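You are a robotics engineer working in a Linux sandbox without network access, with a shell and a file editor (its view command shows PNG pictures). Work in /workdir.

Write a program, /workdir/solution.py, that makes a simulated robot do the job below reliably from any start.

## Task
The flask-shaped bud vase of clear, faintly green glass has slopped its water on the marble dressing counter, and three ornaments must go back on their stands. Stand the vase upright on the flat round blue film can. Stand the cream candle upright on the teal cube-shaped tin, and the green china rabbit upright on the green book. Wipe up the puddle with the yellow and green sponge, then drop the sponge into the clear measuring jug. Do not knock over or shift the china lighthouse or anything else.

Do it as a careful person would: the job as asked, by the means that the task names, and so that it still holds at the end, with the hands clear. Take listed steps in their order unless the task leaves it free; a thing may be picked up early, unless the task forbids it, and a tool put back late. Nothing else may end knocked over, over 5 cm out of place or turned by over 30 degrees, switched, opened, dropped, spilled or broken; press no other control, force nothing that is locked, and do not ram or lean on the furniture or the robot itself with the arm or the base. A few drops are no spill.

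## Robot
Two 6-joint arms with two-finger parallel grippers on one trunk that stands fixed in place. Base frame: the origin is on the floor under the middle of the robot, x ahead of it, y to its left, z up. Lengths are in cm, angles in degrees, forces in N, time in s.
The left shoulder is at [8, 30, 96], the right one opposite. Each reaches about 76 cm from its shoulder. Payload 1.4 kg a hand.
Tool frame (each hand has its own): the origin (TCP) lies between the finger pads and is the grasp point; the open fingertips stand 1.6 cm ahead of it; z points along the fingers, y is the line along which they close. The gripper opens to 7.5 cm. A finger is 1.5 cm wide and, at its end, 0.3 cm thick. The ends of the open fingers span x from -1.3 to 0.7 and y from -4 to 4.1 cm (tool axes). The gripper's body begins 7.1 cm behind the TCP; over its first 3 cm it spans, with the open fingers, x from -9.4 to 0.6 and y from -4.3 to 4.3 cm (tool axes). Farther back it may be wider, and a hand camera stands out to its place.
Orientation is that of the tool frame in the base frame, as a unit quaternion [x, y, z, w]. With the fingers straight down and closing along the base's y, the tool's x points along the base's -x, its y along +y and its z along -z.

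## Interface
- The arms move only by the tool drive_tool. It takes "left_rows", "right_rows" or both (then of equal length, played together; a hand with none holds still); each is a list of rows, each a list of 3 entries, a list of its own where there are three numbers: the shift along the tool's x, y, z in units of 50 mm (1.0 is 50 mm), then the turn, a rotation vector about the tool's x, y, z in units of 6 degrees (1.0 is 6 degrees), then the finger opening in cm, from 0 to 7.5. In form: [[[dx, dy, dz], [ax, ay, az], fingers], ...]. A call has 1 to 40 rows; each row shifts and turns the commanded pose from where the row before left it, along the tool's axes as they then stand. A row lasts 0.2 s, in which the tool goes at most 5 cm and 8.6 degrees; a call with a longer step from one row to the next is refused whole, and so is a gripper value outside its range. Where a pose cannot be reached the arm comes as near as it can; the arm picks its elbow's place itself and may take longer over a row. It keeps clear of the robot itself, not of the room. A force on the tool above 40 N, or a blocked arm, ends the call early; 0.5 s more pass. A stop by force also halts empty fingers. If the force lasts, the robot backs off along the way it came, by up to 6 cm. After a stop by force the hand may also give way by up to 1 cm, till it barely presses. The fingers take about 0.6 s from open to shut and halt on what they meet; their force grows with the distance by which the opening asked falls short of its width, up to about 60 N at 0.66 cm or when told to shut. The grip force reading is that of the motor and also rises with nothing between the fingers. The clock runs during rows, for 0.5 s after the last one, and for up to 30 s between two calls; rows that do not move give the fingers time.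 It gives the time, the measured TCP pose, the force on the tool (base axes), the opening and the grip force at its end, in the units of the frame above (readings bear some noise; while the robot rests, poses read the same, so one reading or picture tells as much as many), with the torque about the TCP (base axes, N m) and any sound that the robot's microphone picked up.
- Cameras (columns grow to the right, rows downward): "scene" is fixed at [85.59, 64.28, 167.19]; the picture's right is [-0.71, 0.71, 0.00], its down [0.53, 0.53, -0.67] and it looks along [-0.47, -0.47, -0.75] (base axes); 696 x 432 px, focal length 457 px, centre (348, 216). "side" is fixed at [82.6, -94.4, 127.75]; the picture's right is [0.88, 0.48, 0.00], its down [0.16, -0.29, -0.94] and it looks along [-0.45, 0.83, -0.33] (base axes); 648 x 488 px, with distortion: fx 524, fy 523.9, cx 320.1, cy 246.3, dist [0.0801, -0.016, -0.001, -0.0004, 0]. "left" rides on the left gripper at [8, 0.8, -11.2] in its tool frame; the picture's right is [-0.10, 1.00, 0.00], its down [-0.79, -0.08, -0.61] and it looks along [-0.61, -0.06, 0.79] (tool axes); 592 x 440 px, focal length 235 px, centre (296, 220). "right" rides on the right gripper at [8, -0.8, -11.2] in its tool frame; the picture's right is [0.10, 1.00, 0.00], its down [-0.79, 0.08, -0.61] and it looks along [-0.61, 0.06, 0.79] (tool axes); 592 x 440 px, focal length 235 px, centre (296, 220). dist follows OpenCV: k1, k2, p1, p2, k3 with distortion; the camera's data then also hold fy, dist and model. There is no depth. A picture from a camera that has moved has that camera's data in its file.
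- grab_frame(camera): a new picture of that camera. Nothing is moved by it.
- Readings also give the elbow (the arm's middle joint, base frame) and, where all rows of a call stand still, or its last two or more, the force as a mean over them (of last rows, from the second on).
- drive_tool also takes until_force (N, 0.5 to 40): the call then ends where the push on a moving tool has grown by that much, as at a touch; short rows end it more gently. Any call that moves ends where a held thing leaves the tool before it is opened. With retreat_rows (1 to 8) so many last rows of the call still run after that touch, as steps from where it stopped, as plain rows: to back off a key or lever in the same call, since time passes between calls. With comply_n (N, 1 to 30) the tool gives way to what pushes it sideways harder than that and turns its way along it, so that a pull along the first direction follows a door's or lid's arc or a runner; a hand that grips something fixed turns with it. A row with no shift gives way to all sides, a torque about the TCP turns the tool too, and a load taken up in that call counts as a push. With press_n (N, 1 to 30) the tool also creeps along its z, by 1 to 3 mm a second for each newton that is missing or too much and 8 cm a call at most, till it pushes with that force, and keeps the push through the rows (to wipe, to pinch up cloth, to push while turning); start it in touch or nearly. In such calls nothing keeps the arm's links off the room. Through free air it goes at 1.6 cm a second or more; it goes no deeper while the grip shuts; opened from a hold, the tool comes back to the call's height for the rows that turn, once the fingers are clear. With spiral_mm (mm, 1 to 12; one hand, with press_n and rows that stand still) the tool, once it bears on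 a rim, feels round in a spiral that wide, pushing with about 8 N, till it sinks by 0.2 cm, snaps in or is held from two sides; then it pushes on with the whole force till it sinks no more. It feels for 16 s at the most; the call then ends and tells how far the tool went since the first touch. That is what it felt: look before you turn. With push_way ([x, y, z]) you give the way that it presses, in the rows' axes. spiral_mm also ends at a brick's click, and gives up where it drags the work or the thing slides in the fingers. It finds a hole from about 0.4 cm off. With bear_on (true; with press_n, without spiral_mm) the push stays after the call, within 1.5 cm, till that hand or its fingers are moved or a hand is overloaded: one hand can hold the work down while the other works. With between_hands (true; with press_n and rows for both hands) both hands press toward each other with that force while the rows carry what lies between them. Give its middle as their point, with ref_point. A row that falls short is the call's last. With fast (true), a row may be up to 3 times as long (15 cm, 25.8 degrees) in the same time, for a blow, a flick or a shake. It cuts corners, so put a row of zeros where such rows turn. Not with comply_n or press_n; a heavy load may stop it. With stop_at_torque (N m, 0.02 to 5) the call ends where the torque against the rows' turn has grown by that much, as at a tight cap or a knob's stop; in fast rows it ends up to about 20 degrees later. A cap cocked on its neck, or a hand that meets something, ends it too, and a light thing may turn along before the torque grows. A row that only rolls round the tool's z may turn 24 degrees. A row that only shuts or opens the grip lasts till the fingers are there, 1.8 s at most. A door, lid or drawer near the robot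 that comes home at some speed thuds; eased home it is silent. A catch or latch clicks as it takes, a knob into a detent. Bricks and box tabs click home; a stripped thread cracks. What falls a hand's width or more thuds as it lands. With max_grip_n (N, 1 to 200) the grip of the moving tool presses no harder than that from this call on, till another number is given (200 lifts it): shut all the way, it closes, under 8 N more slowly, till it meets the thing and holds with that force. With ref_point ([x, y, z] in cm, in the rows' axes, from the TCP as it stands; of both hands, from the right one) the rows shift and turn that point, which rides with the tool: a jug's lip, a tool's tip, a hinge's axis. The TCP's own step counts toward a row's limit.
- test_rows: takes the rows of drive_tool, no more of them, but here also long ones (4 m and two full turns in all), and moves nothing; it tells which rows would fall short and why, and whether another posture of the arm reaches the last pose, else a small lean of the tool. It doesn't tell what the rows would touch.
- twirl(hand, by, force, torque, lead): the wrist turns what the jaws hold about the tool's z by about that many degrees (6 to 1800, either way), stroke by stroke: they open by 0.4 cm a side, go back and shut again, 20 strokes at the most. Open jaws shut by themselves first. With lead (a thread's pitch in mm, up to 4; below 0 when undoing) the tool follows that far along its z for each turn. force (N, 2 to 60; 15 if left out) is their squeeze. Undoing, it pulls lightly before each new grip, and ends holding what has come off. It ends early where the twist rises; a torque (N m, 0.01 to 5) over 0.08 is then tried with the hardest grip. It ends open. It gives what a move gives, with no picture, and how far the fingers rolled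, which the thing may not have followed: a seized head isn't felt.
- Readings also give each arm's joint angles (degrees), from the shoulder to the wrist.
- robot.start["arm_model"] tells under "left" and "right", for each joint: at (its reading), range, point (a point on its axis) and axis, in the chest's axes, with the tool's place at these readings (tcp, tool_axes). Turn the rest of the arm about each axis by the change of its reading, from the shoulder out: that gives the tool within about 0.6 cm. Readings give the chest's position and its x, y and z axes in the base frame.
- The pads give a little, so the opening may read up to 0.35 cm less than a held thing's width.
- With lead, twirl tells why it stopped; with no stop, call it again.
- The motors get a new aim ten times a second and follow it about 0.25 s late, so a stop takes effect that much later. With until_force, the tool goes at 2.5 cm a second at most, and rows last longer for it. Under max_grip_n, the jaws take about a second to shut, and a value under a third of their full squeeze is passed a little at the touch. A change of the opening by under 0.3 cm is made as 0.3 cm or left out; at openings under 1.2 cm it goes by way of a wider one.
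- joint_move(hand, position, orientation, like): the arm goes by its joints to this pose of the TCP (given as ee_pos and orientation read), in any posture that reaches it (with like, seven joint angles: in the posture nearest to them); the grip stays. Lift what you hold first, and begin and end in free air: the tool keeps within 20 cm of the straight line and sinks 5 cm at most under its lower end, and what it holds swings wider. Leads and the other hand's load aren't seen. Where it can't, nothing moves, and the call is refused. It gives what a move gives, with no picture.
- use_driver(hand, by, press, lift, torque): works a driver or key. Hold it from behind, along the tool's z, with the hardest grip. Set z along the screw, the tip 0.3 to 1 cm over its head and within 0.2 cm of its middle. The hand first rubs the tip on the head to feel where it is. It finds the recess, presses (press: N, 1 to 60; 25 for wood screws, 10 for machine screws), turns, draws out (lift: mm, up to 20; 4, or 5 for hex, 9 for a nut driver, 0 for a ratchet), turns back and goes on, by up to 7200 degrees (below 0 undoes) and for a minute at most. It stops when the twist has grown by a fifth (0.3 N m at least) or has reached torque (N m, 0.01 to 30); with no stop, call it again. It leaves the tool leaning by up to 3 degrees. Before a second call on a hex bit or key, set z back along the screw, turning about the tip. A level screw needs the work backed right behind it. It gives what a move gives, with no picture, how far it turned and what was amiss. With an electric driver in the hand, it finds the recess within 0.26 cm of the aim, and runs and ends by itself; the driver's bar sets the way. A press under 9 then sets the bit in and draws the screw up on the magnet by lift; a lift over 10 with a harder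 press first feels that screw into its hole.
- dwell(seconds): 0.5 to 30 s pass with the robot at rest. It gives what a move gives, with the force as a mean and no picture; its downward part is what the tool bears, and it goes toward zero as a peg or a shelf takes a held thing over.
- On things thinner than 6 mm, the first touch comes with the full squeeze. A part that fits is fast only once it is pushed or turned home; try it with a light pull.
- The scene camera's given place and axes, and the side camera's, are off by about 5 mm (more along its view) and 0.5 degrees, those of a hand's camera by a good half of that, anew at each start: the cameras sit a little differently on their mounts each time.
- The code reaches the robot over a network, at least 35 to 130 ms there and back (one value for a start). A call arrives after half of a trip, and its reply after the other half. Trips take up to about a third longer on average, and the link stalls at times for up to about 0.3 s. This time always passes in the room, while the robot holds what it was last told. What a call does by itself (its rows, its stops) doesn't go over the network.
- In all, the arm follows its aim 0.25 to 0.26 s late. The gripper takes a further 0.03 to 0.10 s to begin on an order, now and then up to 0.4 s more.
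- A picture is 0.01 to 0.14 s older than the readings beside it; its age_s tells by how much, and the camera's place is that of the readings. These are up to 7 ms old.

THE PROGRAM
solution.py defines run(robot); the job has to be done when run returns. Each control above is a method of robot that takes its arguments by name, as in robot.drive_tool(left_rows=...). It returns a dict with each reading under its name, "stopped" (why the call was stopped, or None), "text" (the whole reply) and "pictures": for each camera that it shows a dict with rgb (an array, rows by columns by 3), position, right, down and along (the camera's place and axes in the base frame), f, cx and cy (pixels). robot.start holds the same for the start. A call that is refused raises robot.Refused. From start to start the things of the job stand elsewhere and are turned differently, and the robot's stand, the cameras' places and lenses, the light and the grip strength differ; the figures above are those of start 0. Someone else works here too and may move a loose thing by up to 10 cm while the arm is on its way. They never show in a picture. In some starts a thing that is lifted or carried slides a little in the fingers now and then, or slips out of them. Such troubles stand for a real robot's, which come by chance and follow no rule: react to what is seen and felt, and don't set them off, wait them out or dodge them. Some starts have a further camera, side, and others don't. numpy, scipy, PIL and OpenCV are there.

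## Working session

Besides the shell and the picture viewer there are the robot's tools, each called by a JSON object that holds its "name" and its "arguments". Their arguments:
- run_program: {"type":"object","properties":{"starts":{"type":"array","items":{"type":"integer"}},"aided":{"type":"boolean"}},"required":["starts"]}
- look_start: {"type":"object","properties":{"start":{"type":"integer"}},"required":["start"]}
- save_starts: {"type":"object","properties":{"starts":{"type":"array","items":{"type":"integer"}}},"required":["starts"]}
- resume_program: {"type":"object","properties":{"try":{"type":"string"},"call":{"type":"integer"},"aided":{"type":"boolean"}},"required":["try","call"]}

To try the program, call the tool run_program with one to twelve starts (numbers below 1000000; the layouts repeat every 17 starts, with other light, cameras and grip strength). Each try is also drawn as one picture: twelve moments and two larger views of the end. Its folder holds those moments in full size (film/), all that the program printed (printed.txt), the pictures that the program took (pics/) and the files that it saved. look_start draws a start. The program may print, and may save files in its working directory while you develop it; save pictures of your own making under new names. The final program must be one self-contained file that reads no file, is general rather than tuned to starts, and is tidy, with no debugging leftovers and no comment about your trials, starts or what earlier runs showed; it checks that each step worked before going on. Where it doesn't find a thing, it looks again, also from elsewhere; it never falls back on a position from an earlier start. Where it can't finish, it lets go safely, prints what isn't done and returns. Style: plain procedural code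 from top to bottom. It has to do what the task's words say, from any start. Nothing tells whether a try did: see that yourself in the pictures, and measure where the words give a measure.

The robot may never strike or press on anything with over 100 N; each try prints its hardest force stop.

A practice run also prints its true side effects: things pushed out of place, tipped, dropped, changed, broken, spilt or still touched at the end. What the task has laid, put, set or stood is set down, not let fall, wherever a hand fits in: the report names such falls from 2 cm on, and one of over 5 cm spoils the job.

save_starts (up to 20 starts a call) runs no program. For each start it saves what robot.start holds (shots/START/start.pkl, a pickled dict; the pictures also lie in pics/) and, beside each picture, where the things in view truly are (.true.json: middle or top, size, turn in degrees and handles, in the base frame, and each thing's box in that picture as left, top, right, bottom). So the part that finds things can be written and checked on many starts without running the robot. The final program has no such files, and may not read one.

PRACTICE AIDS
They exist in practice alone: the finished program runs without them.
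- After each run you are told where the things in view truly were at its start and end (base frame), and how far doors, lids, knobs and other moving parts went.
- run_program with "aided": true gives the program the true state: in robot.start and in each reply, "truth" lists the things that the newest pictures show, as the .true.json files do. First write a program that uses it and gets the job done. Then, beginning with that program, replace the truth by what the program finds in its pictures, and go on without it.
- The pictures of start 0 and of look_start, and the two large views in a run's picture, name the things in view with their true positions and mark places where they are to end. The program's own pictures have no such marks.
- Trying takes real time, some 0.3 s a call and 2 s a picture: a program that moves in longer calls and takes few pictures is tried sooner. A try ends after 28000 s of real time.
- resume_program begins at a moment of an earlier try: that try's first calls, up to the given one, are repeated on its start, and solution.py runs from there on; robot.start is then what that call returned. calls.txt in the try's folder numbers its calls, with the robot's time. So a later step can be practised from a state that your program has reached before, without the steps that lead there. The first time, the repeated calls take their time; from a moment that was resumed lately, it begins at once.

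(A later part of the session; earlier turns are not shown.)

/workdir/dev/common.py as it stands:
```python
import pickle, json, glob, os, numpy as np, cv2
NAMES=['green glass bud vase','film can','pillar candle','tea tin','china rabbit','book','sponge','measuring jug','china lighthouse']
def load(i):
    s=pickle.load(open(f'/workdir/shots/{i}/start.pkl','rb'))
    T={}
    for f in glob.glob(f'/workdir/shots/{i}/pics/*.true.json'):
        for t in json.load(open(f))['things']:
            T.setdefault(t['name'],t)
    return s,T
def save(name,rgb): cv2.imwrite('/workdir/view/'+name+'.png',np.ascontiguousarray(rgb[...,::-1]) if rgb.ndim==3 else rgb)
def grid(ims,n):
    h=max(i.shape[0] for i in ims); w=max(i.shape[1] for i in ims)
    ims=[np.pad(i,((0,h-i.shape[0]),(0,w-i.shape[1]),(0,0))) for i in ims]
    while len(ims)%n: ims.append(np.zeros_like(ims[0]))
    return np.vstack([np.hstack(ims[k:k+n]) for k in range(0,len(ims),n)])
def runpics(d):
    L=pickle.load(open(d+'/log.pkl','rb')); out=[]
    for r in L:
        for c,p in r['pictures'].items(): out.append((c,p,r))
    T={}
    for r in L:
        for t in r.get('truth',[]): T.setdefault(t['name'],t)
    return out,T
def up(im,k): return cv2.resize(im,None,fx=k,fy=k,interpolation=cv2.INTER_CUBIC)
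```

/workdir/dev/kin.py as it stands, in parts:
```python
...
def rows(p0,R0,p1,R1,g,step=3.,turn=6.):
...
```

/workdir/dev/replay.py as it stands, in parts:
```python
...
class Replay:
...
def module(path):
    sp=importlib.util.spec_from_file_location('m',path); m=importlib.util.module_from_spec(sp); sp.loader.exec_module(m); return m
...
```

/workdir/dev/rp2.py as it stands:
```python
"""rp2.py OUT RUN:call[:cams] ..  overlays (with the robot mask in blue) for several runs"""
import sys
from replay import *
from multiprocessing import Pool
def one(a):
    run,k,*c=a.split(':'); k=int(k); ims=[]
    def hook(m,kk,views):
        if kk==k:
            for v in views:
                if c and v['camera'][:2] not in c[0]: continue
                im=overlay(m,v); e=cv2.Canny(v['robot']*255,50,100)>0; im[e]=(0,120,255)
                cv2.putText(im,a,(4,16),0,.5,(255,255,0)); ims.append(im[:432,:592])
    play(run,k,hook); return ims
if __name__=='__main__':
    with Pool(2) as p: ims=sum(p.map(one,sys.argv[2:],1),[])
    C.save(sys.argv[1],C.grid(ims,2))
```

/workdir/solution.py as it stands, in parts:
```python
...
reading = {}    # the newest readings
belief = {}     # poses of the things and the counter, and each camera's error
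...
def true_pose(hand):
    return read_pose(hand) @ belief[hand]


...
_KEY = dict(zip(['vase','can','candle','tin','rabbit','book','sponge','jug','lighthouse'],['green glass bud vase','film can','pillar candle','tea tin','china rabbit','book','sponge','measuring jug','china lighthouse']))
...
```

View /workdir/view/a.png

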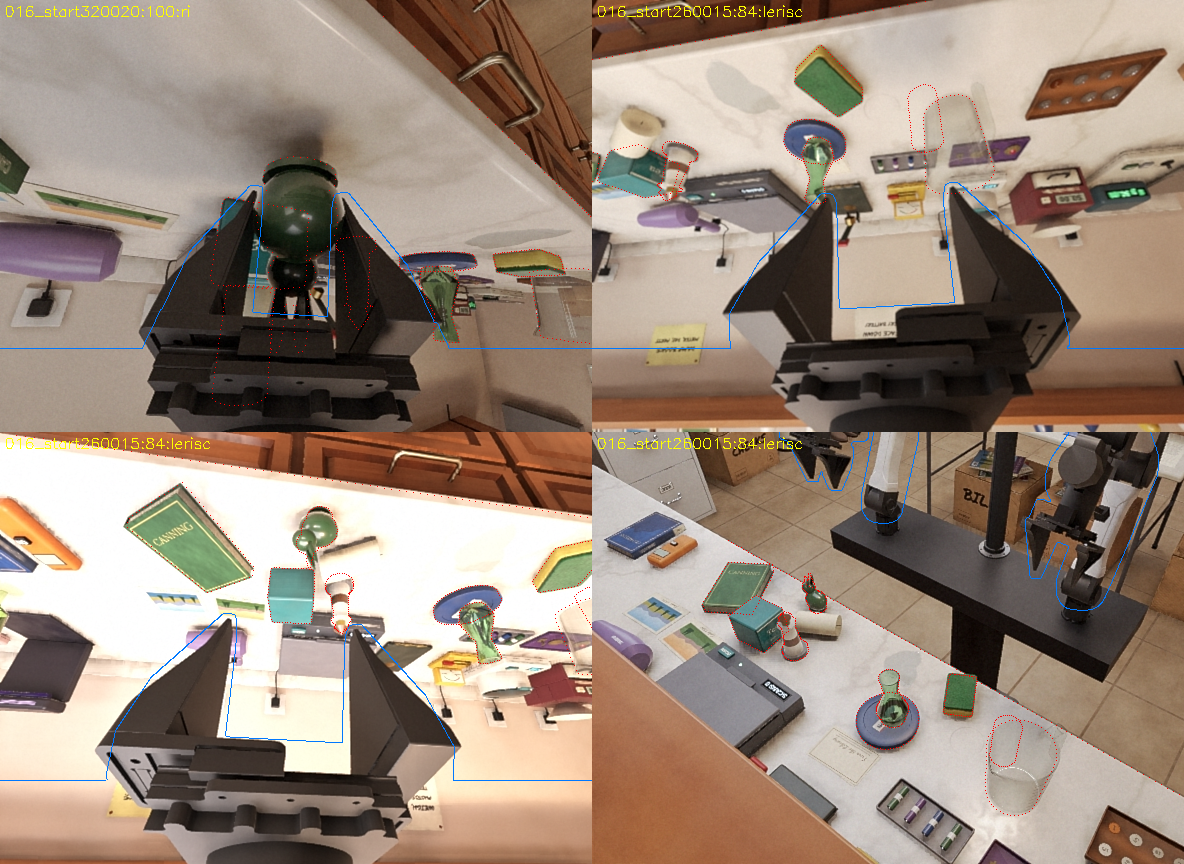

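```bash
cd /workdir/dev; awk -F'[][]' '$2>=24 && $2<=75' ../runs/016_start100005/notes.txt | grep -v 'way \|lower' | cut -c1-230; echo ....; awk -F'[][]' '$2>=136 && $2<=200' ../runs/016_start100005/notes.txt | grep -v 'way \|lower' | cut -c1-230
```

```text
[24]    stopped: stopped in row 12 (left hand): the held thing left the tool; the commanded pose is now the measured one
[24]    DROPPED vase [66.6 15.8 90. ]
[24]    over [65.75 16.45 98.59] w 0.7 g 0.0 F [4.1, -0.2, -0.1] 
[28]    follow can was 0.36/2.00 new 0.00 [-1.8  1.8  0. ]
[28]    unchanged rabbit 0.38/1.84
[28]    follow vase was -0.21/1.35 new -0.08 [8.8 2.3 0. ]
[28]   look lesc  book:0.9[,0.9,-1.1,-0.,] can:0.4[,0.9,-0.5,-0.1] tin:0.8[,0.9,-0.7,0.,] spon:1.0 rabb:0.4[,0.8,-0.6,0.,] vase:-0.2[,0.2,-5.6,-1.9] cand:0.7[,0.8,-0.5,0.,] ligh:0.7[,1.,-0.7,0.1] jug:0.9[,0.9,-0.8,-0.,] NO-vase | 
[33]    follow can was 0.41/2.59 new 0.03 [-0.9  1.8  0. ]
[33]    follow vase was -0.17/1.37 new 0.00 [ -5.7 -53.3   0. ]
[33]   look lerisc  book:1.0[,0.9,-1.,-0.,] can:0.4[,0.9,-0.5,-0.1] tin:0.8[,0.9,-0.7,0.,] spon:1.0 rabb:0.5[,1.,-0.5,0.,] vase:-0.2[,0.2,-5.6,-1.9] cand:0.8[,0.8,-0.5,-0.,] ligh:0.7[,1.,-0.7,0.1] jug:0.8[,0.9,-0.8,-0.,] NO-vase |
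[40]    unchanged can 0.42/1.82
[40]    follow vase was -0.18/1.23 new 0.10 [  9.9 -43.7   0. ]
[40]   look lerisc  book:1.0[,0.8,-1.,-0.,] can:0.4[,0.8,-0.4,-0.1] tin:0.8[,0.9,-0.6,0.,] spon:1.0 rabb:0.5[,0.9,-0.5,0.,] vase:-0.2[,0.2,-5.6,-1.9] cand:0.8 ligh:0.6[,1.,-0.7,0.1] jug:0.9[,0.9,-0.8,-0.,] NO-vase | [-0.3  0.2  0.
[47]    unchanged can 0.44/2.60
[47]    follow vase was -0.23/1.39 new 0.01 [  8.7 -36.7   0. ]
[47]   look lerisc  book:1.0[,0.8,-1.,-0.,] can:0.4[,0.8,-0.5,-0.1] tin:0.9[,0.9,-0.6,0.,] spon:1.0 rabb:0.5[,0.8,-0.5,0.,] vase:-0.2[,0.2,-5.6,-1.9] cand:0.7 ligh:0.6[,1.,-0.7,0.1] jug:0.8[,0.9,-0.8,-0.,] NO-vase | [ 0.7 -0.9  1.
[54]    unchanged can 0.42/2.60
[54]    follow vase was -0.20/1.48 new -0.20 [9.7 4.3 0. ]
[54]   look lerisc  book:0.9[,0.8,-1.,-0.,] can:0.4 tin:0.8[,0.8,-0.6,0.,] spon:1.0 rabb:0.5[,0.8,-0.5,0.,] vase:-0.2[,0.2,-5.6,-1.9] cand:0.8 ligh:0.6[,1.,-0.7,0.1] jug:0.8[,0.9,-0.8,-0.,] NO-vase | [-0.2  0.1  0.8] [-0.3  0.3  1
[56] PLAN candle right cost 0.7 heading 10 tilt 49 
[60]    unchanged can 0.39/1.62
[60]    follow vase was 0.03/0.77 new -0.09 [ 0.  -3.7  0. ]
[60]   look risc  book:1.0[,0.8,-1.,-0.,] can:0.4[,0.8,-0.5,-0.1] tin:0.7[,0.8,-0.7,0.,] spon:0.9 rabb:0.5[,0.8,-0.4,0.,] vase:0.0[,0.2,-5.6,-1.9] cand:0.7 ligh:0.7[,1.,-0.7,0.1] jug:0.9[,0.9,-0.8,-0.,] NO-vase | [-0.8 -0.4 -0.4] 
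[62]   look ri  can:0.5[,0.8,-0.5,-0.1] tin:0.7[,0.8,-0.8,0.,] spon:0.8 cand:0.6[,0.7,-0.6,-0.,] ligh:1.0[,1.,-0.7,0.1] NO-vase | [-0.7 -0.3 -0.4] [ 0.7 -0.3 -0.3]
[64]   look ri  can:0.5[,1.,-0.5,-0.1] tin:0.9[,1.,-1.,0.] spon:0.8 cand:0.5 ligh:0.7[,1.,-0.7,0.1] NO-vase | [-0.3  0.4 -0.7] [ 2.2 -1.5 -0.2]
[66]   look ri  can:0.5[,1.,-0.5,-0.1] cand:0.3 ligh:0.8[,1.,-0.7,0.1] NO-vase | [-0.2  0.4 -0.6] [ 2.3 -1.   0.2]
[68]    unchanged can 0.39/1.59
[68]    follow vase was 0.03/0.76 new -0.03 [ 0.3 -4.3  0. ]
[68]    follow candle was 0.35/0.98 new 0.13 [1.  0.3 0. ]
[68]   look risc  book:1.0[,0.8,-1.1,-0.,] can:0.4[,0.9,-0.6,-0.1] tin:0.7[,0.9,-1.,,0.,] spon:1.0 vase:0.0[,0.2,-5.6,-1.9] cand:0.4 ligh:0.8[,1.,-0.7,0.1] jug:1.0[,0.9,-0.8,-0.,] NO-vase | [-0.2  0.5 -0.6] [ 2.5 -0.9  0.4]
[71]    before grip [54.16 -3.12 86.87] w 7.5 g 0.2 F [0.0, 0.9, -1.5] 
[72]    gripped [54.23 -2.99 87.13] w 5.12 g 23.2 F [2.9, 2.5, 0.3] 
[74]    lifted [54.02 -3.07 90.39] w 5.12 g 23.0 F [-2.1, -0.7, -3.6] true [54.4, -3.1, 89.2] tilt 1 foot [84.1, 94.3]
....
[136]    unchanged vase 0.47/0.85
[136]   look lesc  can:0.6[,0.7,-0.6,-0.,] tin:0.8[,0.7,-0.8,0.,] spon:1.0 rabb:0.1[,0.2,-0.9,0.,] vase:0.5[,0.7,-2.,-1.9] cand:0.9[,0.6,-0.8,0.1] ligh:0.7[,1.,-0.7,0.1] jug:0.9[,0.9,-0.8,-0.,] | [ 0.1 -0.1  0.7] [-0.7  0.3  1.5]
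[138]   look le  can:0.9[,0.7,-0.6,-0.,] vase:0.1[,0.7,-2.,-1.9] ligh:0.7[,1.,-0.7,0.1] | [ 0.1 -0.3  0.7] [-0.5  0.4  1.7]
[140]    unchanged can 0.52/1.52
[140]    unchanged vase 0.41/0.89
[140]   look lesc  can:0.5 tin:0.7[,0.7,-0.8,0.,] spon:1.0 rabb:0.1[,0.2,-0.9,0.,] vase:0.4[,0.7,-2.,-1.9] cand:0.8[,0.6,-0.8,0.1] ligh:0.7[,1.,-0.7,0.1] jug:0.9[,0.9,-0.8,-0.,] | [ 0.1 -0.4  0.7] [-0.5  0.4  1.7]
[144]   look le  can:0.5 vase:0.4[,1.3,-0.9,-1.9] ligh:0.7[,1.,-0.7,0.1] | [ 0.1 -0.5  0.8] [-0.6 -0.   2. ]
[148]   look le  can:0.5 vase:0.6[,1.7,-0.9,-1.9] | [ 0.  -0.5  0.8] [-0.6 -0.1  2. ]
[149]    before grip [65.84 15.09 89.55] w 7.5 g 0.0 F [-8.4, 2.4, -0.5] 
[150]    gripped [66.19 15.03 90.05] w 3.28 g 25.6 F [-2.0, -0.1, 0.4] 
[152]    lifted [66.07 15.11 92.85] w 3.28 g 25.8 F [-4.9, 1.7, -4.7] true [64.1, 16.0, 92.1] tilt 2 foot [85.5, 98.8]
[154]   look lesc  can:0.7[,0.8,-0.6,-0.1] tin:0.8[,0.7,-0.8,0.,] spon:1.0 rabb:0.1[,0.3,-0.9,0.,] vase:0.9[,1.,-0.8,-0.2] cand:0.8[,0.7,-0.8,0.1] ligh:0.4[,1.,-0.7,0.1] jug:0.9[,0.9,-0.8,-0.,] | [ 0.  -0.5  1. ] [-0.4  0.2  1.8] 
[154]    slid 2.2
[154]    FAIL slid vase
[162]    eased [68.62 14.54 90.44] w 3.28 g 25.7 F [-4.9, 0.3, 3.4] true [66.5, 15.4, 89.7] tilt 7 foot [82.8, 96.7]
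[166]   look lesc  can:0.6[,0.8,-0.7,-0.1] tin:0.7[,0.7,-0.8,0.,] spon:1.0 rabb:0.1[,0.3,-0.9,0.,] vase:0.8[,0.9,-1.1,-1.9] cand:0.8[,0.7,-0.8,0.1] ligh:0.6[,1.,-0.7,0.1] jug:0.9[,0.9,-0.8,-0.,] | [ 0.2 -0.3  0.9] [-0.1 -0.3  2.6]
[169]    follow can was 0.44/2.00 new -0.11 [-6.  1.  0.]
[169]    follow rabbit was 0.25/1.01 new 0.34 [-0.7  6.8 -2.5]
[169]    unchanged candle 0.61/1.75
[169]   look lesc  book:0.9[,0.6,-1.2,-0.,] can:0.4[,0.8,-0.7,-0.1] tin:0.8[,0.7,-0.8,0.,] spon:1.0 rabb:0.3[,0.2,-0.9,0.,] vase:0.7[,0.9,-1.,-1.9] cand:0.6[,0.7,-0.8,0.1] ligh:0.7[,1.,-0.7,0.1] jug:0.9[,0.9,-0.8,-0.,] | [-0.  -0.
[169] PLAN vase left cost 1.5 heading 0 tilt 56 
[173]    unchanged lighthouse 0.45/1.28
[173]   look lesc  can:0.5[,0.8,-0.7,-0.1] tin:0.7[,0.7,-0.8,0.,] spon:1.0 rabb:0.1[,0.2,-0.9,0.,] vase:0.7[,0.8,-1.1,-1.8] cand:0.8[,0.7,-0.8,0.1] ligh:0.5[,1.,-0.7,0.1] jug:0.9[,0.9,-0.8,-0.,] | [ 0.4 -0.5  0.9] [ 0.6 -0.5  4.4]
[176]   look le  can:0.7[,0.7,-0.7,-0.1] vase:0.6[,1.7,-0.8,-1.8] | [ 0.4 -0.6  0.8] [ 0.7 -0.5  3.6]
[178]   look le  can:0.6[,0.7,-0.7,-0.1] vase:0.5[,2.2,-0.8,-1.8] | [ 0.2 -0.8  0.8] [ 0.3 -0.4  3.1]
[181]   look le  vase:0.7[,2.,-0.8,-1.8] | [ 0.2 -0.9  0.9] [-0.2 -0.3  2.7]
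[185]    before grip [69.19 14.53 89.53] w 7.5 g 0.0 F [0.8, -0.3, -1.7] 
[186]    gripped [69.2  14.56 89.56] w 4.42 g 21.4 F [-0.5, 0.2, -0.3] 
[187]    stopped: stopped in row 4 (left hand): the held thing left the tool; the commanded pose is now the measured one
[187]    DROPPED vase [68.7 14.8 82.7]
[187]    lifted [68.62 14.71 91.15] w 3.42 g 22.9 F [-1.3, -0.5, -0.6] 
[192]    follow can was 0.45/2.00 new 0.08 [-2.8  1.3  0. ]
[192]    follow rabbit was 0.23/1.00 new 0.32 [ 0.2  7.4 -2.5]
[192]    follow vase was 0.20/1.26 new 0.05 [ 2.8 -1.  -0. ]
[192]   look lesc  book:0.9[,0.6,-1.2,-0.,] can:0.5 tin:0.8[,0.7,-0.8,0.,] spon:1.0 rabb:0.2[,0.2,-0.9,0.,] vase:0.2[,3.4,-1.5,-1.9] cand:0.9[,0.7,-0.8,0.,] ligh:0.7[,1.,-0.7,0.1] jug:0.8[,0.9,-0.8,-0.,] NO-vase | [-0.  -0.1  0.9]
[197]    unchanged can 0.51/3.00
[197]    follow vase was 0.04/1.39 new -0.01 [  3.2 -46.6   0. ]
[197]   look lerisc  book:1.0[,0.6,-1.2,-0.,] can:0.5 tin:0.8[,0.7,-0.9,0.,] spon:1.0 rabb:0.4 vase:0.0[,3.8,-1.7,-1.9] cand:0.9[,0.7,-0.8,0.,] ligh:0.7[,1.,-0.7,0.1] jug:0.8[,0.9,-0.8,-0.,] NO-vase | [0.3 0.1 0.9] [0.4 0.1 1. ]
```

```bash
cd /workdir/dev; awk -F'[][]' '($2>=38 && $2<=46) || ($2>=88 && $2<=130)' ../runs/016_start170007/notes.txt | grep -v 'way \|lower' | sed -E 's/(book|can|tin|spon|ligh|jug):[^ ]* //g' | cut -c1-200; echo; grep -h 'puddle\|water\|wipe \|FAIL\|slid\|PLAN sponge' ../runs/016_start270016/notes.txt | cut -c1-200; python events.py 016_start170007 016_start270016
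```

```text
[41]    unchanged rabbit 0.36/2.00
[41]   look risc  rabb:0.4 vase:0.8 cand:0.8 | [-0.4 -0.5 -0.7] [ 0.5 -3.   0.4]
[41] PLAN candle right cost 0.0 heading 0 tilt 28 
[44]    follow candle was -0.29/2.00 new 0.46 [6.4 1.3 0. ]
[44]   look risc  rabb:0.7 vase:0.9 cand:0.6 | [-0.4  0.6 -0.5] [-1.2 -1.6  1.4]
[44]    abort: moved [6.1 1.1 0. ] swung 0
[44]    FAIL close_in candle
[89]   look ri  rabb:0.6 cand:0.9 | [-0.3  0.3 -0.5] [-2.5 -1.9  2.2]
[91]   look ri  rabb:0.6 cand:0.9 | [-0.3  0.2 -0.4] [-2.3 -2.4  2.1]
[93]   look ri  rabb:0.6 | [-0.4  0.2 -0.5] [-2.  -2.8  1.8]
[93]    abort: moved [-0.1  0.2  0. ] swung 20
[93]    FAIL close_in rabbit
[97]    unchanged rabbit 0.40/2.00
[97]    unchanged candle 0.56/2.00
[97]   look risc  rabb:0.4 vase:0.8 cand:0.6 | [-0.4 -0.4 -0.7] [ 0.5 -2.9  0.6]
[97] PLAN rabbit right cost 2.6 heading -18 tilt 35 
[100]   look risc  rabb:0.7 cand:0.7 | [-0.3  0.1 -0.5] [-1.8 -3.   1.8]
[102]   look ri  rabb:0.6 cand:0.7 | [-0.3 -0.  -0.5] [-1.3 -3.4  1.5]
[102]    abort: moved [-0.1 -0.   0. ] swung 24
[102]    FAIL close_in rabbit
[106]    unchanged rabbit 0.33/2.00
[106]    unchanged candle 0.57/2.00
[106]   look risc  rabb:0.3 vase:0.8 cand:0.6 | [-0.2 -0.4 -0.6] [ 0.5 -3.1  0.5]
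[106] PLAN rabbit right cost 2.6 heading 6 tilt 35 
[109]    unchanged rabbit 0.46/2.00
[109]   look risc  rabb:0.5 vase:0.9 cand:0.7 | [-0.3 -0.3 -0.6] [-0.4 -3.4  0.9]
[111]   look ri  rabb:0.3 vase:0.5 | [-0.3 -0.3 -0.6] [ 0.4 -3.2  0.3]
[113]    unchanged rabbit 0.33/2.00
[113]    unchanged candle 0.61/1.17
[113]    unchanged lighthouse 0.45/1.00
[113]   look risc  rabb:0.3 vase:0.8 cand:0.6 | [-0.3 -0.2 -0.6] [ 0.4 -3.1  0.3]
[113]    abort: moved [ 0.  -0.1  0. ] swung 31
[113]    FAIL close_in rabbit
[117]    unchanged rabbit 0.27/2.00
[117]    unchanged candle 0.51/2.00
[117]   look risc  rabb:0.3 vase:0.8 cand:0.5 | [-0.3 -0.3 -0.8] [ 0.6 -2.9  0.6]
[117] PLAN rabbit right cost 2.6 heading 36 tilt 35 
[120]    unchanged rabbit 0.22/2.00
[120]    unchanged candle 0.56/1.07
[120]   look risc  rabb:0.2 cand:0.6 | [-0.3 -0.4 -0.7] [ 1.5 -2.  -0.1]
[122]   look ri  rabb:0.1 | [-0.2 -0.4 -0.7] [ 1.6 -2.2 -0.1]
[124]    unchanged rabbit 0.23/2.00
[124]    unchanged candle 0.54/1.02
[124]   look risc  rabb:0.2 cand:0.5 | [-0.2 -0.4 -0.7] [ 1.6 -2.2 -0.1]
[126]   look ri  rabb:0.2 | [-0.1 -0.4 -0.6] [ 1.5 -2.5 -0.1]
[128]    unchanged rabbit 0.30/1.55
[128]    unchanged candle 0.55/1.02
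[128]   look risc  rabb:0.3 cand:0.6 | [-0.1 -0.4 -0.6] [ 1.6 -2.6 -0.2]
[128]    abort: moved [ 0.  -0.2  0. ] swung 25
[128]    FAIL close_in rabbit

[7]    puddle [44.5  9.2 81. ] core 0.68 area 56.0625
[35]    slid 0.9
[57]    FAIL close_in vase
[84]    slid 0.1
[124]    slid 0.9
[149]    puddle [44.9  9.2 81. ] core 0.69 area 65.25
[151] PLAN sponge left cost 4.0 heading -84 tilt 0 
[170]    slid 4.2
[170]    FAIL slid sponge
[179] PLAN sponge left cost 4.3 heading 91 tilt 0 
[197]    slid 0.8
[197]    wipe cost 5.7 [46.3 10.2 81. ] [4.8 4.7 0. ] 3
[201]    wipe cost 6.9 [46.3 10.2 81. ] [4.8 4.7 0. ] 3
[215]    water left 7.3125 seen 1.00
[215]    wipe cost 110.1 [50.2 10.8 81. ] [1.3 3.4 0. ] 1
[221]    water left 7.25 seen 1.00
[221]    wipe cost 109.1 [50.1 10.9 81. ] [1.3 3.5 0. ] 1
[228]    water left 7.625 seen 1.00
[228]    wipe cost 110.4 [50.  10.8 81. ] [1.4 3.4 0. ] 1
[235]    water left 6.625 seen 1.00
016_start170007
   42 candle MOVED [40.9 -9.8 86. ] (call 41) -> [47.  -8.8 86. ] tilt 0 yaw -97.0 -106.0 hand at 15
   255 sponge was held [43.5 47.1 98.9] (call 254) -> [44.7 46.8 86.2] tilt None yaw None None hand at 13
016_start270016
   48 vase was held [58.9 21.4 89.7] (call 47) -> [59.6 21.3 89.4] tilt 0 yaw 19.0 25.0 hand at 5
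   164 sponge MOVED [42.3 21.3 83.1] (call 163) -> [40.  21.6 84.3] tilt None yaw None None hand at 2
   173 sponge was held [42.4 21.6 87.6] (call 172) -> [42.1 22.  84.3] tilt None yaw None None hand at 4
   246 sponge was held [54.1 51.  99.7] (call 245) -> [56.2 51.  86.2] tilt None yaw None None hand at 13
```

```bash
cd /workdir/dev; awk -F'[][]' '($2>=149 && $2<=216)' ../runs/016_start270016/notes.txt | grep -v 'way ' | sed -E 's/(book|tin|rabb|cand|ligh|jug):[^ ]* //g' | cut -c1-200; python rp2.py a 016_start270016:154:le 016_start270016:160:le 016_start270016:170:lesc 016_start270016:215:lesc
```

```text
[149]    follow rabbit was 0.56/1.04 new 0.50 [0. 0. 0.]
[149]    unchanged jug 0.60/2.42
[149]   look lerisc  can:0.8 spon:1.0 vase:0.8 | [0.6 1.1 0.2] [-1.   0.2  0.5]
[149]    puddle [44.9  9.2 81. ] core 0.69 area 65.25
[151] PLAN sponge left cost 4.0 heading -84 tilt 0 
[154]   look lesc  can:0.7 spon:1.0[,0.1,0.9,-0.1] | [1.4 0.  1. ] [-1.8 -1.  -0.1]
[156]   look le  can:0.8 spon:1.0[-0.,,1.,-0.1] | [ 1.3 -0.1  1. ] [-2.2 -1.9 -0.3]
[160]   look le  can:0.7 spon:1.0[-0.1,1.,-0.1] | [ 1.2 -0.   1.1] [-2.  -2.6 -0.5]
[163]   look le  can:0.7 spon:1.0[-0.2,1.1,-0.5] | [ 1.1 -0.1  1.1] [-2.  -2.9 -0.5]
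[166]    before grip [42.15 22.94 83.48] w 7.48 g 0.1 F [4.2, -0.9, -1.4] 
[167]    gripped [42.1  23.   83.61] w 2.75 g 5.9 F [1.4, -0.5, 0.0] 
[168]    lifted [42.03 22.95 86.92] w 2.75 g 5.7 F [0.5, 0.1, -2.3] true [42.4, 21.6, 87.6] tilt None foot 90.8
[170]   look lesc  can:0.7 spon:0.4[-0.8,0.3,-5.8] | [1.5 0.3 1.2] [-1.4 -3.   0.5] lean 6
[170]    slid 4.2
[170]    FAIL slid sponge
[171]    lower -0.80 [42.64 23.22 86.84] w 2.75 g 6.0 F [2.5, -0.3, 0.0] true [42.6, 21.5, 87.5] tilt None foot 90.8
[172]    eased [42.39 23.34 86.9 ] w 2.75 g 6.2 F [1.8, -0.4, -1.4] true [42.4, 21.6, 87.6] tilt None foot 90.8
[176]    follow sponge was 0.55/1.26 new 0.46 [0.  0.7 0. ]
[176]   look lesc  can:0.7 spon:0.5[-1.,,0.1,-1.7] | [1.4 0.3 1.3] [-1.4 -3.4 -0.2]
[179]    follow sponge was 0.65/2.00 new 0.55 [0.3 0.3 0. ]
[179]    follow rabbit was 0.48/0.66 new 0.52 [-1.6  3.2  0. ]
[179]    follow vase was 0.09/0.58 new 0.08 [-0.2 -0.4  0. ]
[179]   look lesc  can:0.7 spon:0.6[-0.9,0.4,-1.7] vase:0.1[,0.8,0.8,-0.,] | [ 1.   0.5 -0.1] [-0.8  0.7 -0.1]
[179] PLAN sponge left cost 4.3 heading 91 tilt 0 
[182]    follow sponge was 0.48/1.79 new 0.41 [-0.3 -0.6  0. ]
[182]   look lesc  can:0.7 spon:0.5[-0.7,0.8,-1.7] | [-1.1  0.1  2.2] [ 5.1  0.6 -0.1]
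[184]   look le  can:0.7 spon:-0.0[-0.7,0.8,-1.7] | [-1.1 -0.1  1.8] [5.6 0.4 0.5]
[186]    unchanged sponge 0.37/1.73
[186]   look lesc  can:0.7 spon:0.4[-0.7,0.4,-1.7] | [-1.2 -0.1  1.7] [5.6 0.5 0.6]
[190]   look le  can:0.9 spon:0.4[-0.9,0.1,-1.7] | [-1.  -0.3  1.5] [5.6 0.1 0.7]
[192]   look le  can:0.8 spon:0.4[-0.8,0.2,-1.7] | [-0.9 -0.6  1.4] [ 5.3 -0.3  0.7]
[193]    before grip [41.25 21.62 83.45] w 7.48 g 0.0 F [0.5, 0.1, 1.2] 
[194]    gripped [41.18 21.62 83.41] w 2.52 g 8.6 F [0.0, -0.3, 1.4] 
[195]    lifted [40.8  21.61 85.93] w 2.52 g 9.0 F [0.3, 1.2, -2.5] true [40.4, 22.1, 86.7] tilt None foot 90.0
[197]   look lesc  can:0.8 spon:0.3[,0.8,-0.1,-1.3] | [-0.9 -0.3  1.6] [ 5.5 -0.2  0.6] lean 3
[197]    slid 0.8
[197]    wipe cost 5.7 [46.3 10.2 81. ] [4.8 4.7 0. ] 3
[201]   look lesc  can:0.6 spon:0.2[,0.6,-0.4,-0.7] | [-1.2  0.   1.3] [ 5.9 -0.2  0.5] lean 1
[201]    wipe cost 6.9 [46.3 10.2 81. ] [4.8 4.7 0. ] 3
[203]    lower 0.53 [43.23  4.48 83.67] w 2.52 g 8.8 F [3.6, -0.3, 3.5] true [43.5, 5.1, 84.2] tilt None foot 87.5
[204]    lower 0.29 [43.24  4.4  83.43] w 2.52 g 8.9 F [4.1, -2.0, 6.3] true [43.6, 5.0, 84.0] tilt None foot 87.4
[205]    lower 0.15 [43.26  4.34 83.29] w 2.52 g 9.1 F [1.1, 0.6, 6.5] true [43.5, 5.0, 84.0] tilt None foot 87.3
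[206]    wiped [46.7  13.1  83.24] w 2.52 g 8.8 F [3.9, -4.4, 5.7] true [46.7, 13.0, 83.9] tilt None foot 87.6
[207]    wiped [43.78  8.6  83.09] w 2.52 g 9.5 F [-3.9, 6.4, 7.3] true [44.2, 9.6, 83.9] tilt None foot 87.2
[212]   look ri  can:0.9 spon:0.3[,0.8,-0.2,-0.7] vase:0.8 | [-0.5  0.6 -0. ] [ 2.5 -0.4 -1.4]
[215]   look lesc  can:0.7 spon:-0.3[,1.3,-0.2,-1.5] | [-0.8  0.2  2.2] [5.5 1.6 0.6] lean 4
[215]    water left 7.3125 seen 1.00
[215]    wipe cost 110.1 [50.2 10.8 81. ] [1.3 3.4 0. ] 1
```

View /workdir/view/a.png

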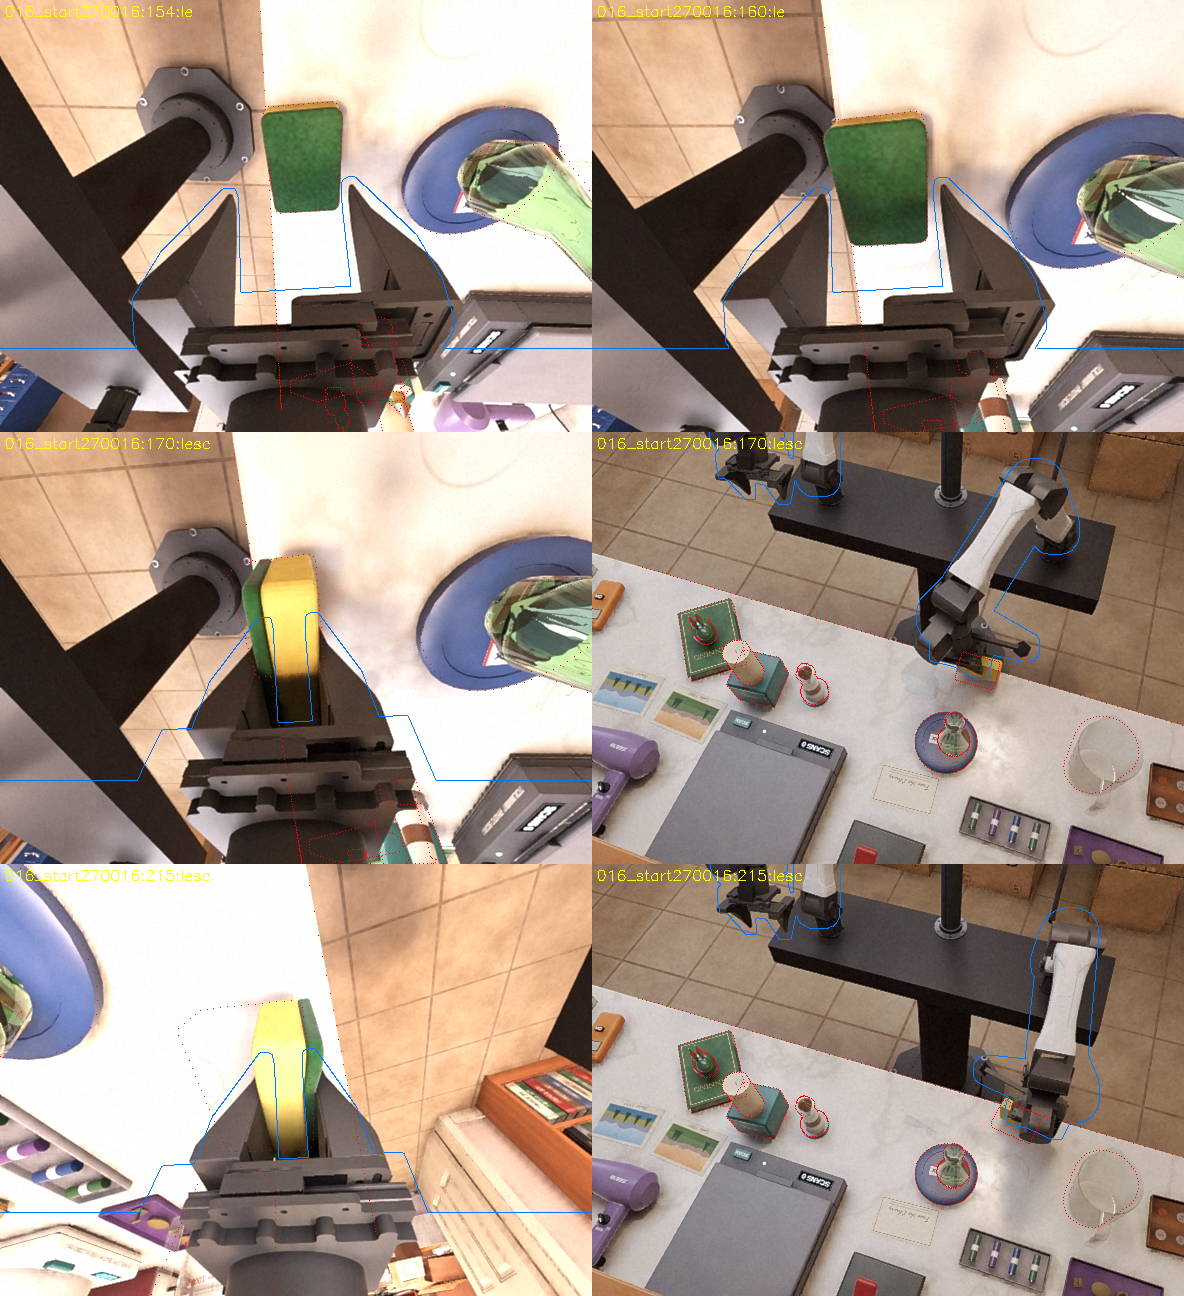

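```bash
cd /workdir/dev; cat > t_rel.py <<'E'
"""t_rel.py RUN hand thing a b : believed place of the thing in the tool frame after each call"""
from replay import *
run,hand,name,a,b=sys.argv[1:6]; a=int(a); b=int(b)
m=module(f'/workdir/runs/{run}/solution.py'); log=pickle.load(open(f'/workdir/runs/{run}/log.pkl','rb'))
so=sys.stdout; np.set_printoptions(suppress=True,precision=2,linewidth=200)
send=m.send
def show(tag):
    k=len(m._LOG)-1
    if a<=k<=b:
        t=m.true_pose(hand); rel=np.linalg.inv(t)@m.belief[name]; T=m._TRUE.get(m._KEY[name],{})
        print(k,tag,'read',m.reading[hand+'_ee_pos'],'thing in tool',rel[:3,3].round(2),'yaw %.0f'%np.degrees(np.arctan2(m.belief[name][1,0],m.belief[name][0,0])),'F',m.reading[hand+'_contact_force'],'true',T.get('centre'),T.get('yaw'),file=so)
def spy(rows,**o):
    r=send(rows,**o)
    if hand in rows: show('drive '+str((np.sum([x[0] for x in rows[hand]],0)*5).round(2)))
    return r
m.send=spy; m._HOOK.append(lambda v: show('look'))
try: m.run(Replay(log,b))
except Stop: pass
E
python t_rel.py 016_start270016 left sponge 152 167; python t_rel.py 016_start170007 right rabbit 80 128 | grep look
```

```text
152 drive [-13.48   2.54  17.58] read [41.51, 21.82, 91.71] thing in tool [-0.34  0.13 10.54] yaw 96 F [-0.7, -0.7, -0.5] true [42.6, 21.3, 82.7] None
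154 look read [41.51, 21.82, 91.71] thing in tool [-0.8   1.05  9.78] yaw 95 F [-0.7, -0.7, -0.5] true [42.6, 21.3, 82.7] None
155 drive [-0.59  1.28  2.25] read [42.78, 21.38, 89.49] thing in tool [-0.51  0.09  7.55] yaw 95 F [-7.1, 2.6, -0.8] true [42.6, 21.3, 82.7] None
156 look read [42.78, 21.38, 89.49] thing in tool [-0.34  0.07  7.48] yaw 96 F [-7.1, 2.6, -0.8] true [42.6, 21.3, 82.7] None
157 drive [-0.03  0.16  2.49] read [43.21, 21.27, 87.48] thing in tool [-0.29 -0.41  5.48] yaw 96 F [2.9, -0.6, 1.9] true [42.6, 21.3, 82.7] None
158 drive [ 0.16 -0.34  0.5 ] read [42.57, 21.44, 86.76] thing in tool [-0.59  0.3   4.78] yaw 96 F [-6.3, 3.6, -0.3] true [42.6, 21.3, 82.7] None
159 drive [-0.04  0.26 -0.24] read [42.63, 21.44, 86.87] thing in tool [-0.58  0.22  4.89] yaw 96 F [-5.6, 2.5, -0.8] true [42.6, 21.3, 82.7] None
160 look read [42.63, 21.44, 86.87] thing in tool [-0.36  0.06  4.84] yaw 96 F [-5.6, 2.5, -0.8] true [42.6, 21.3, 82.7] None
161 drive [0.   0.12 2.35] read [42.81, 21.5, 84.91] thing in tool [-0.4  -0.16  2.89] yaw 96 F [4.5, -1.8, 1.9] true [42.4, 21.3, 82.9] None
162 drive [ 0.05 -0.14  0.4 ] read [42.61, 21.54, 84.68] thing in tool [-0.49  0.05  2.66] yaw 96 F [-0.8, -0.7, 1.8] true [42.3, 21.3, 83.1] None
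163 look read [42.61, 21.54, 84.68] thing in tool [-0.27 -0.34  2.62] yaw 93 F [-0.8, -0.7, 1.8] true [42.3, 21.3, 83.1] None
164 drive [ 0.19 -0.38  0.14] read [41.99, 21.79, 83.77] thing in tool [-0.61  0.27  1.72] yaw 93 F [3.8, -0.7, -1.3] true [40.0, 21.6, 84.3] None
165 drive [-0.05  0.18 -0.8 ] read [42.21, 21.85, 84.16] thing in tool [-0.66  0.    2.11] yaw 93 F [2.9, -0.5, -2.1] true [40.3, 21.6, 84.3] None
166 drive [-0.12 -0.02 -0.4 ] read [42.3, 21.79, 84.54] thing in tool [-0.58 -0.11  2.49] yaw 93 F [4.2, -0.9, -1.4] true [40.4, 21.6, 84.3] None
167 drive [0 0 0] read [42.25, 21.85, 84.67] thing in tool [-0.64 -0.07  2.62] yaw 93 F [1.4, -0.5, 0.0] true [42.4, 21.7, 84.3] None
83 look read [26.19, -32.03, 106.46] thing in tool [-1.76  3.23 30.08] yaw -38 F [1.8, 1.6, 2.4] true [40.2, -26.8, 86.0] -159.0
86 look read [34.39, -22.36, 92.61] thing in tool [-0.25 -1.04 14.46] yaw -34 F [-2.0, -2.9, -0.8] true [40.2, -26.8, 86.0] -159.0
89 look read [35.9, -24.46, 90.52] thing in tool [ 1.26  0.04 11.35] yaw -30 F [-1.9, 1.5, 0.6] true [40.2, -26.8, 86.0] -159.0
91 look read [37.99, -26.15, 87.03] thing in tool [1.55 0.25 6.9 ] yaw -23 F [2.5, 2.5, 1.1] true [40.2, -26.8, 86.0] -159.0
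93 look read [39.86, -27.25, 83.14] thing in tool [1.13 0.25 2.49] yaw -18 F [1.6, 0.9, 1.3] true [40.2, -26.8, 86.0] -159.0
97 look read [25.85, -31.66, 106.16] thing in tool [-2.36  2.86 29.93] yaw -18 F [-1.4, 1.2, -4.1] true [40.2, -26.8, 86.0] -159.0
100 look read [33.65, -24.74, 93.02] thing in tool [ 1.08 -1.06 14.43] yaw -7 F [0.1, -1.7, 2.2] true [40.2, -26.8, 86.0] -159.0
102 look read [35.04, -26.52, 90.7] thing in tool [ 1.5   0.23 11.52] yaw 6 F [-0.3, 0.7, 3.1] true [40.2, -26.8, 86.0] -159.0
106 look read [25.94, -31.95, 106.03] thing in tool [-2.45  2.83 29.71] yaw 6 F [-2.2, 2.3, -5.3] true [40.2, -26.8, 86.0] -159.0
109 look read [33.31, -27.61, 93.58] thing in tool [ 1.77 -0.42 14.94] yaw 19 F [0.1, -0.8, 1.6] true [40.2, -26.8, 86.0] -159.0
111 look read [35.18, -28.66, 90.34] thing in tool [ 1.08  0.05 11.3 ] yaw 34 F [0.6, 2.0, 2.7] true [40.2, -26.8, 86.0] -159.0
113 look read [35.18, -28.66, 90.34] thing in tool [ 1.06  0.02 11.37] yaw 37 F [0.6, 2.0, 2.7] true [40.2, -26.8, 86.0] -159.0
117 look read [26.09, -32.0, 106.19] thing in tool [-2.42  2.55 29.91] yaw 36 F [-1.7, 2.8, -3.3] true [40.2, -26.8, 86.0] -159.0
120 look read [34.61, -31.55, 93.2] thing in tool [ 0.94  0.79 14.85] yaw 37 F [-0.8, 0.7, 2.7] true [40.2, -26.8, 86.0] -159.0
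122 look read [35.96, -30.19, 90.29] thing in tool [ 1.17  0.1  11.33] yaw 37 F [-0.6, -1.6, 2.6] true [40.2, -26.8, 86.0] -159.0
124 look read [35.96, -30.19, 90.29] thing in tool [ 1.18  0.11 11.33] yaw 37 F [-0.6, -1.6, 2.6] true [40.2, -26.8, 86.0] -159.0
126 look read [37.98, -28.46, 86.86] thing in tool [ 1.32 -0.42  6.93] yaw 59 F [-2.8, -1.6, 2.4] true [40.2, -26.8, 86.0] -159.0
128 look read [37.98, -28.46, 86.86] thing in tool [ 1.36 -0.43  6.88] yaw 62 F [-2.8, -1.6, 2.4] true [40.2, -26.8, 86.0] -159.0
```

```bash
cd /workdir/dev; python rp2.py a 016_start170007:89:ri 016_start170007:93:ri 016_start170007:100:risc 016_start170007:111:ri 016_start270016:163:le
```

```text
(no output)
```

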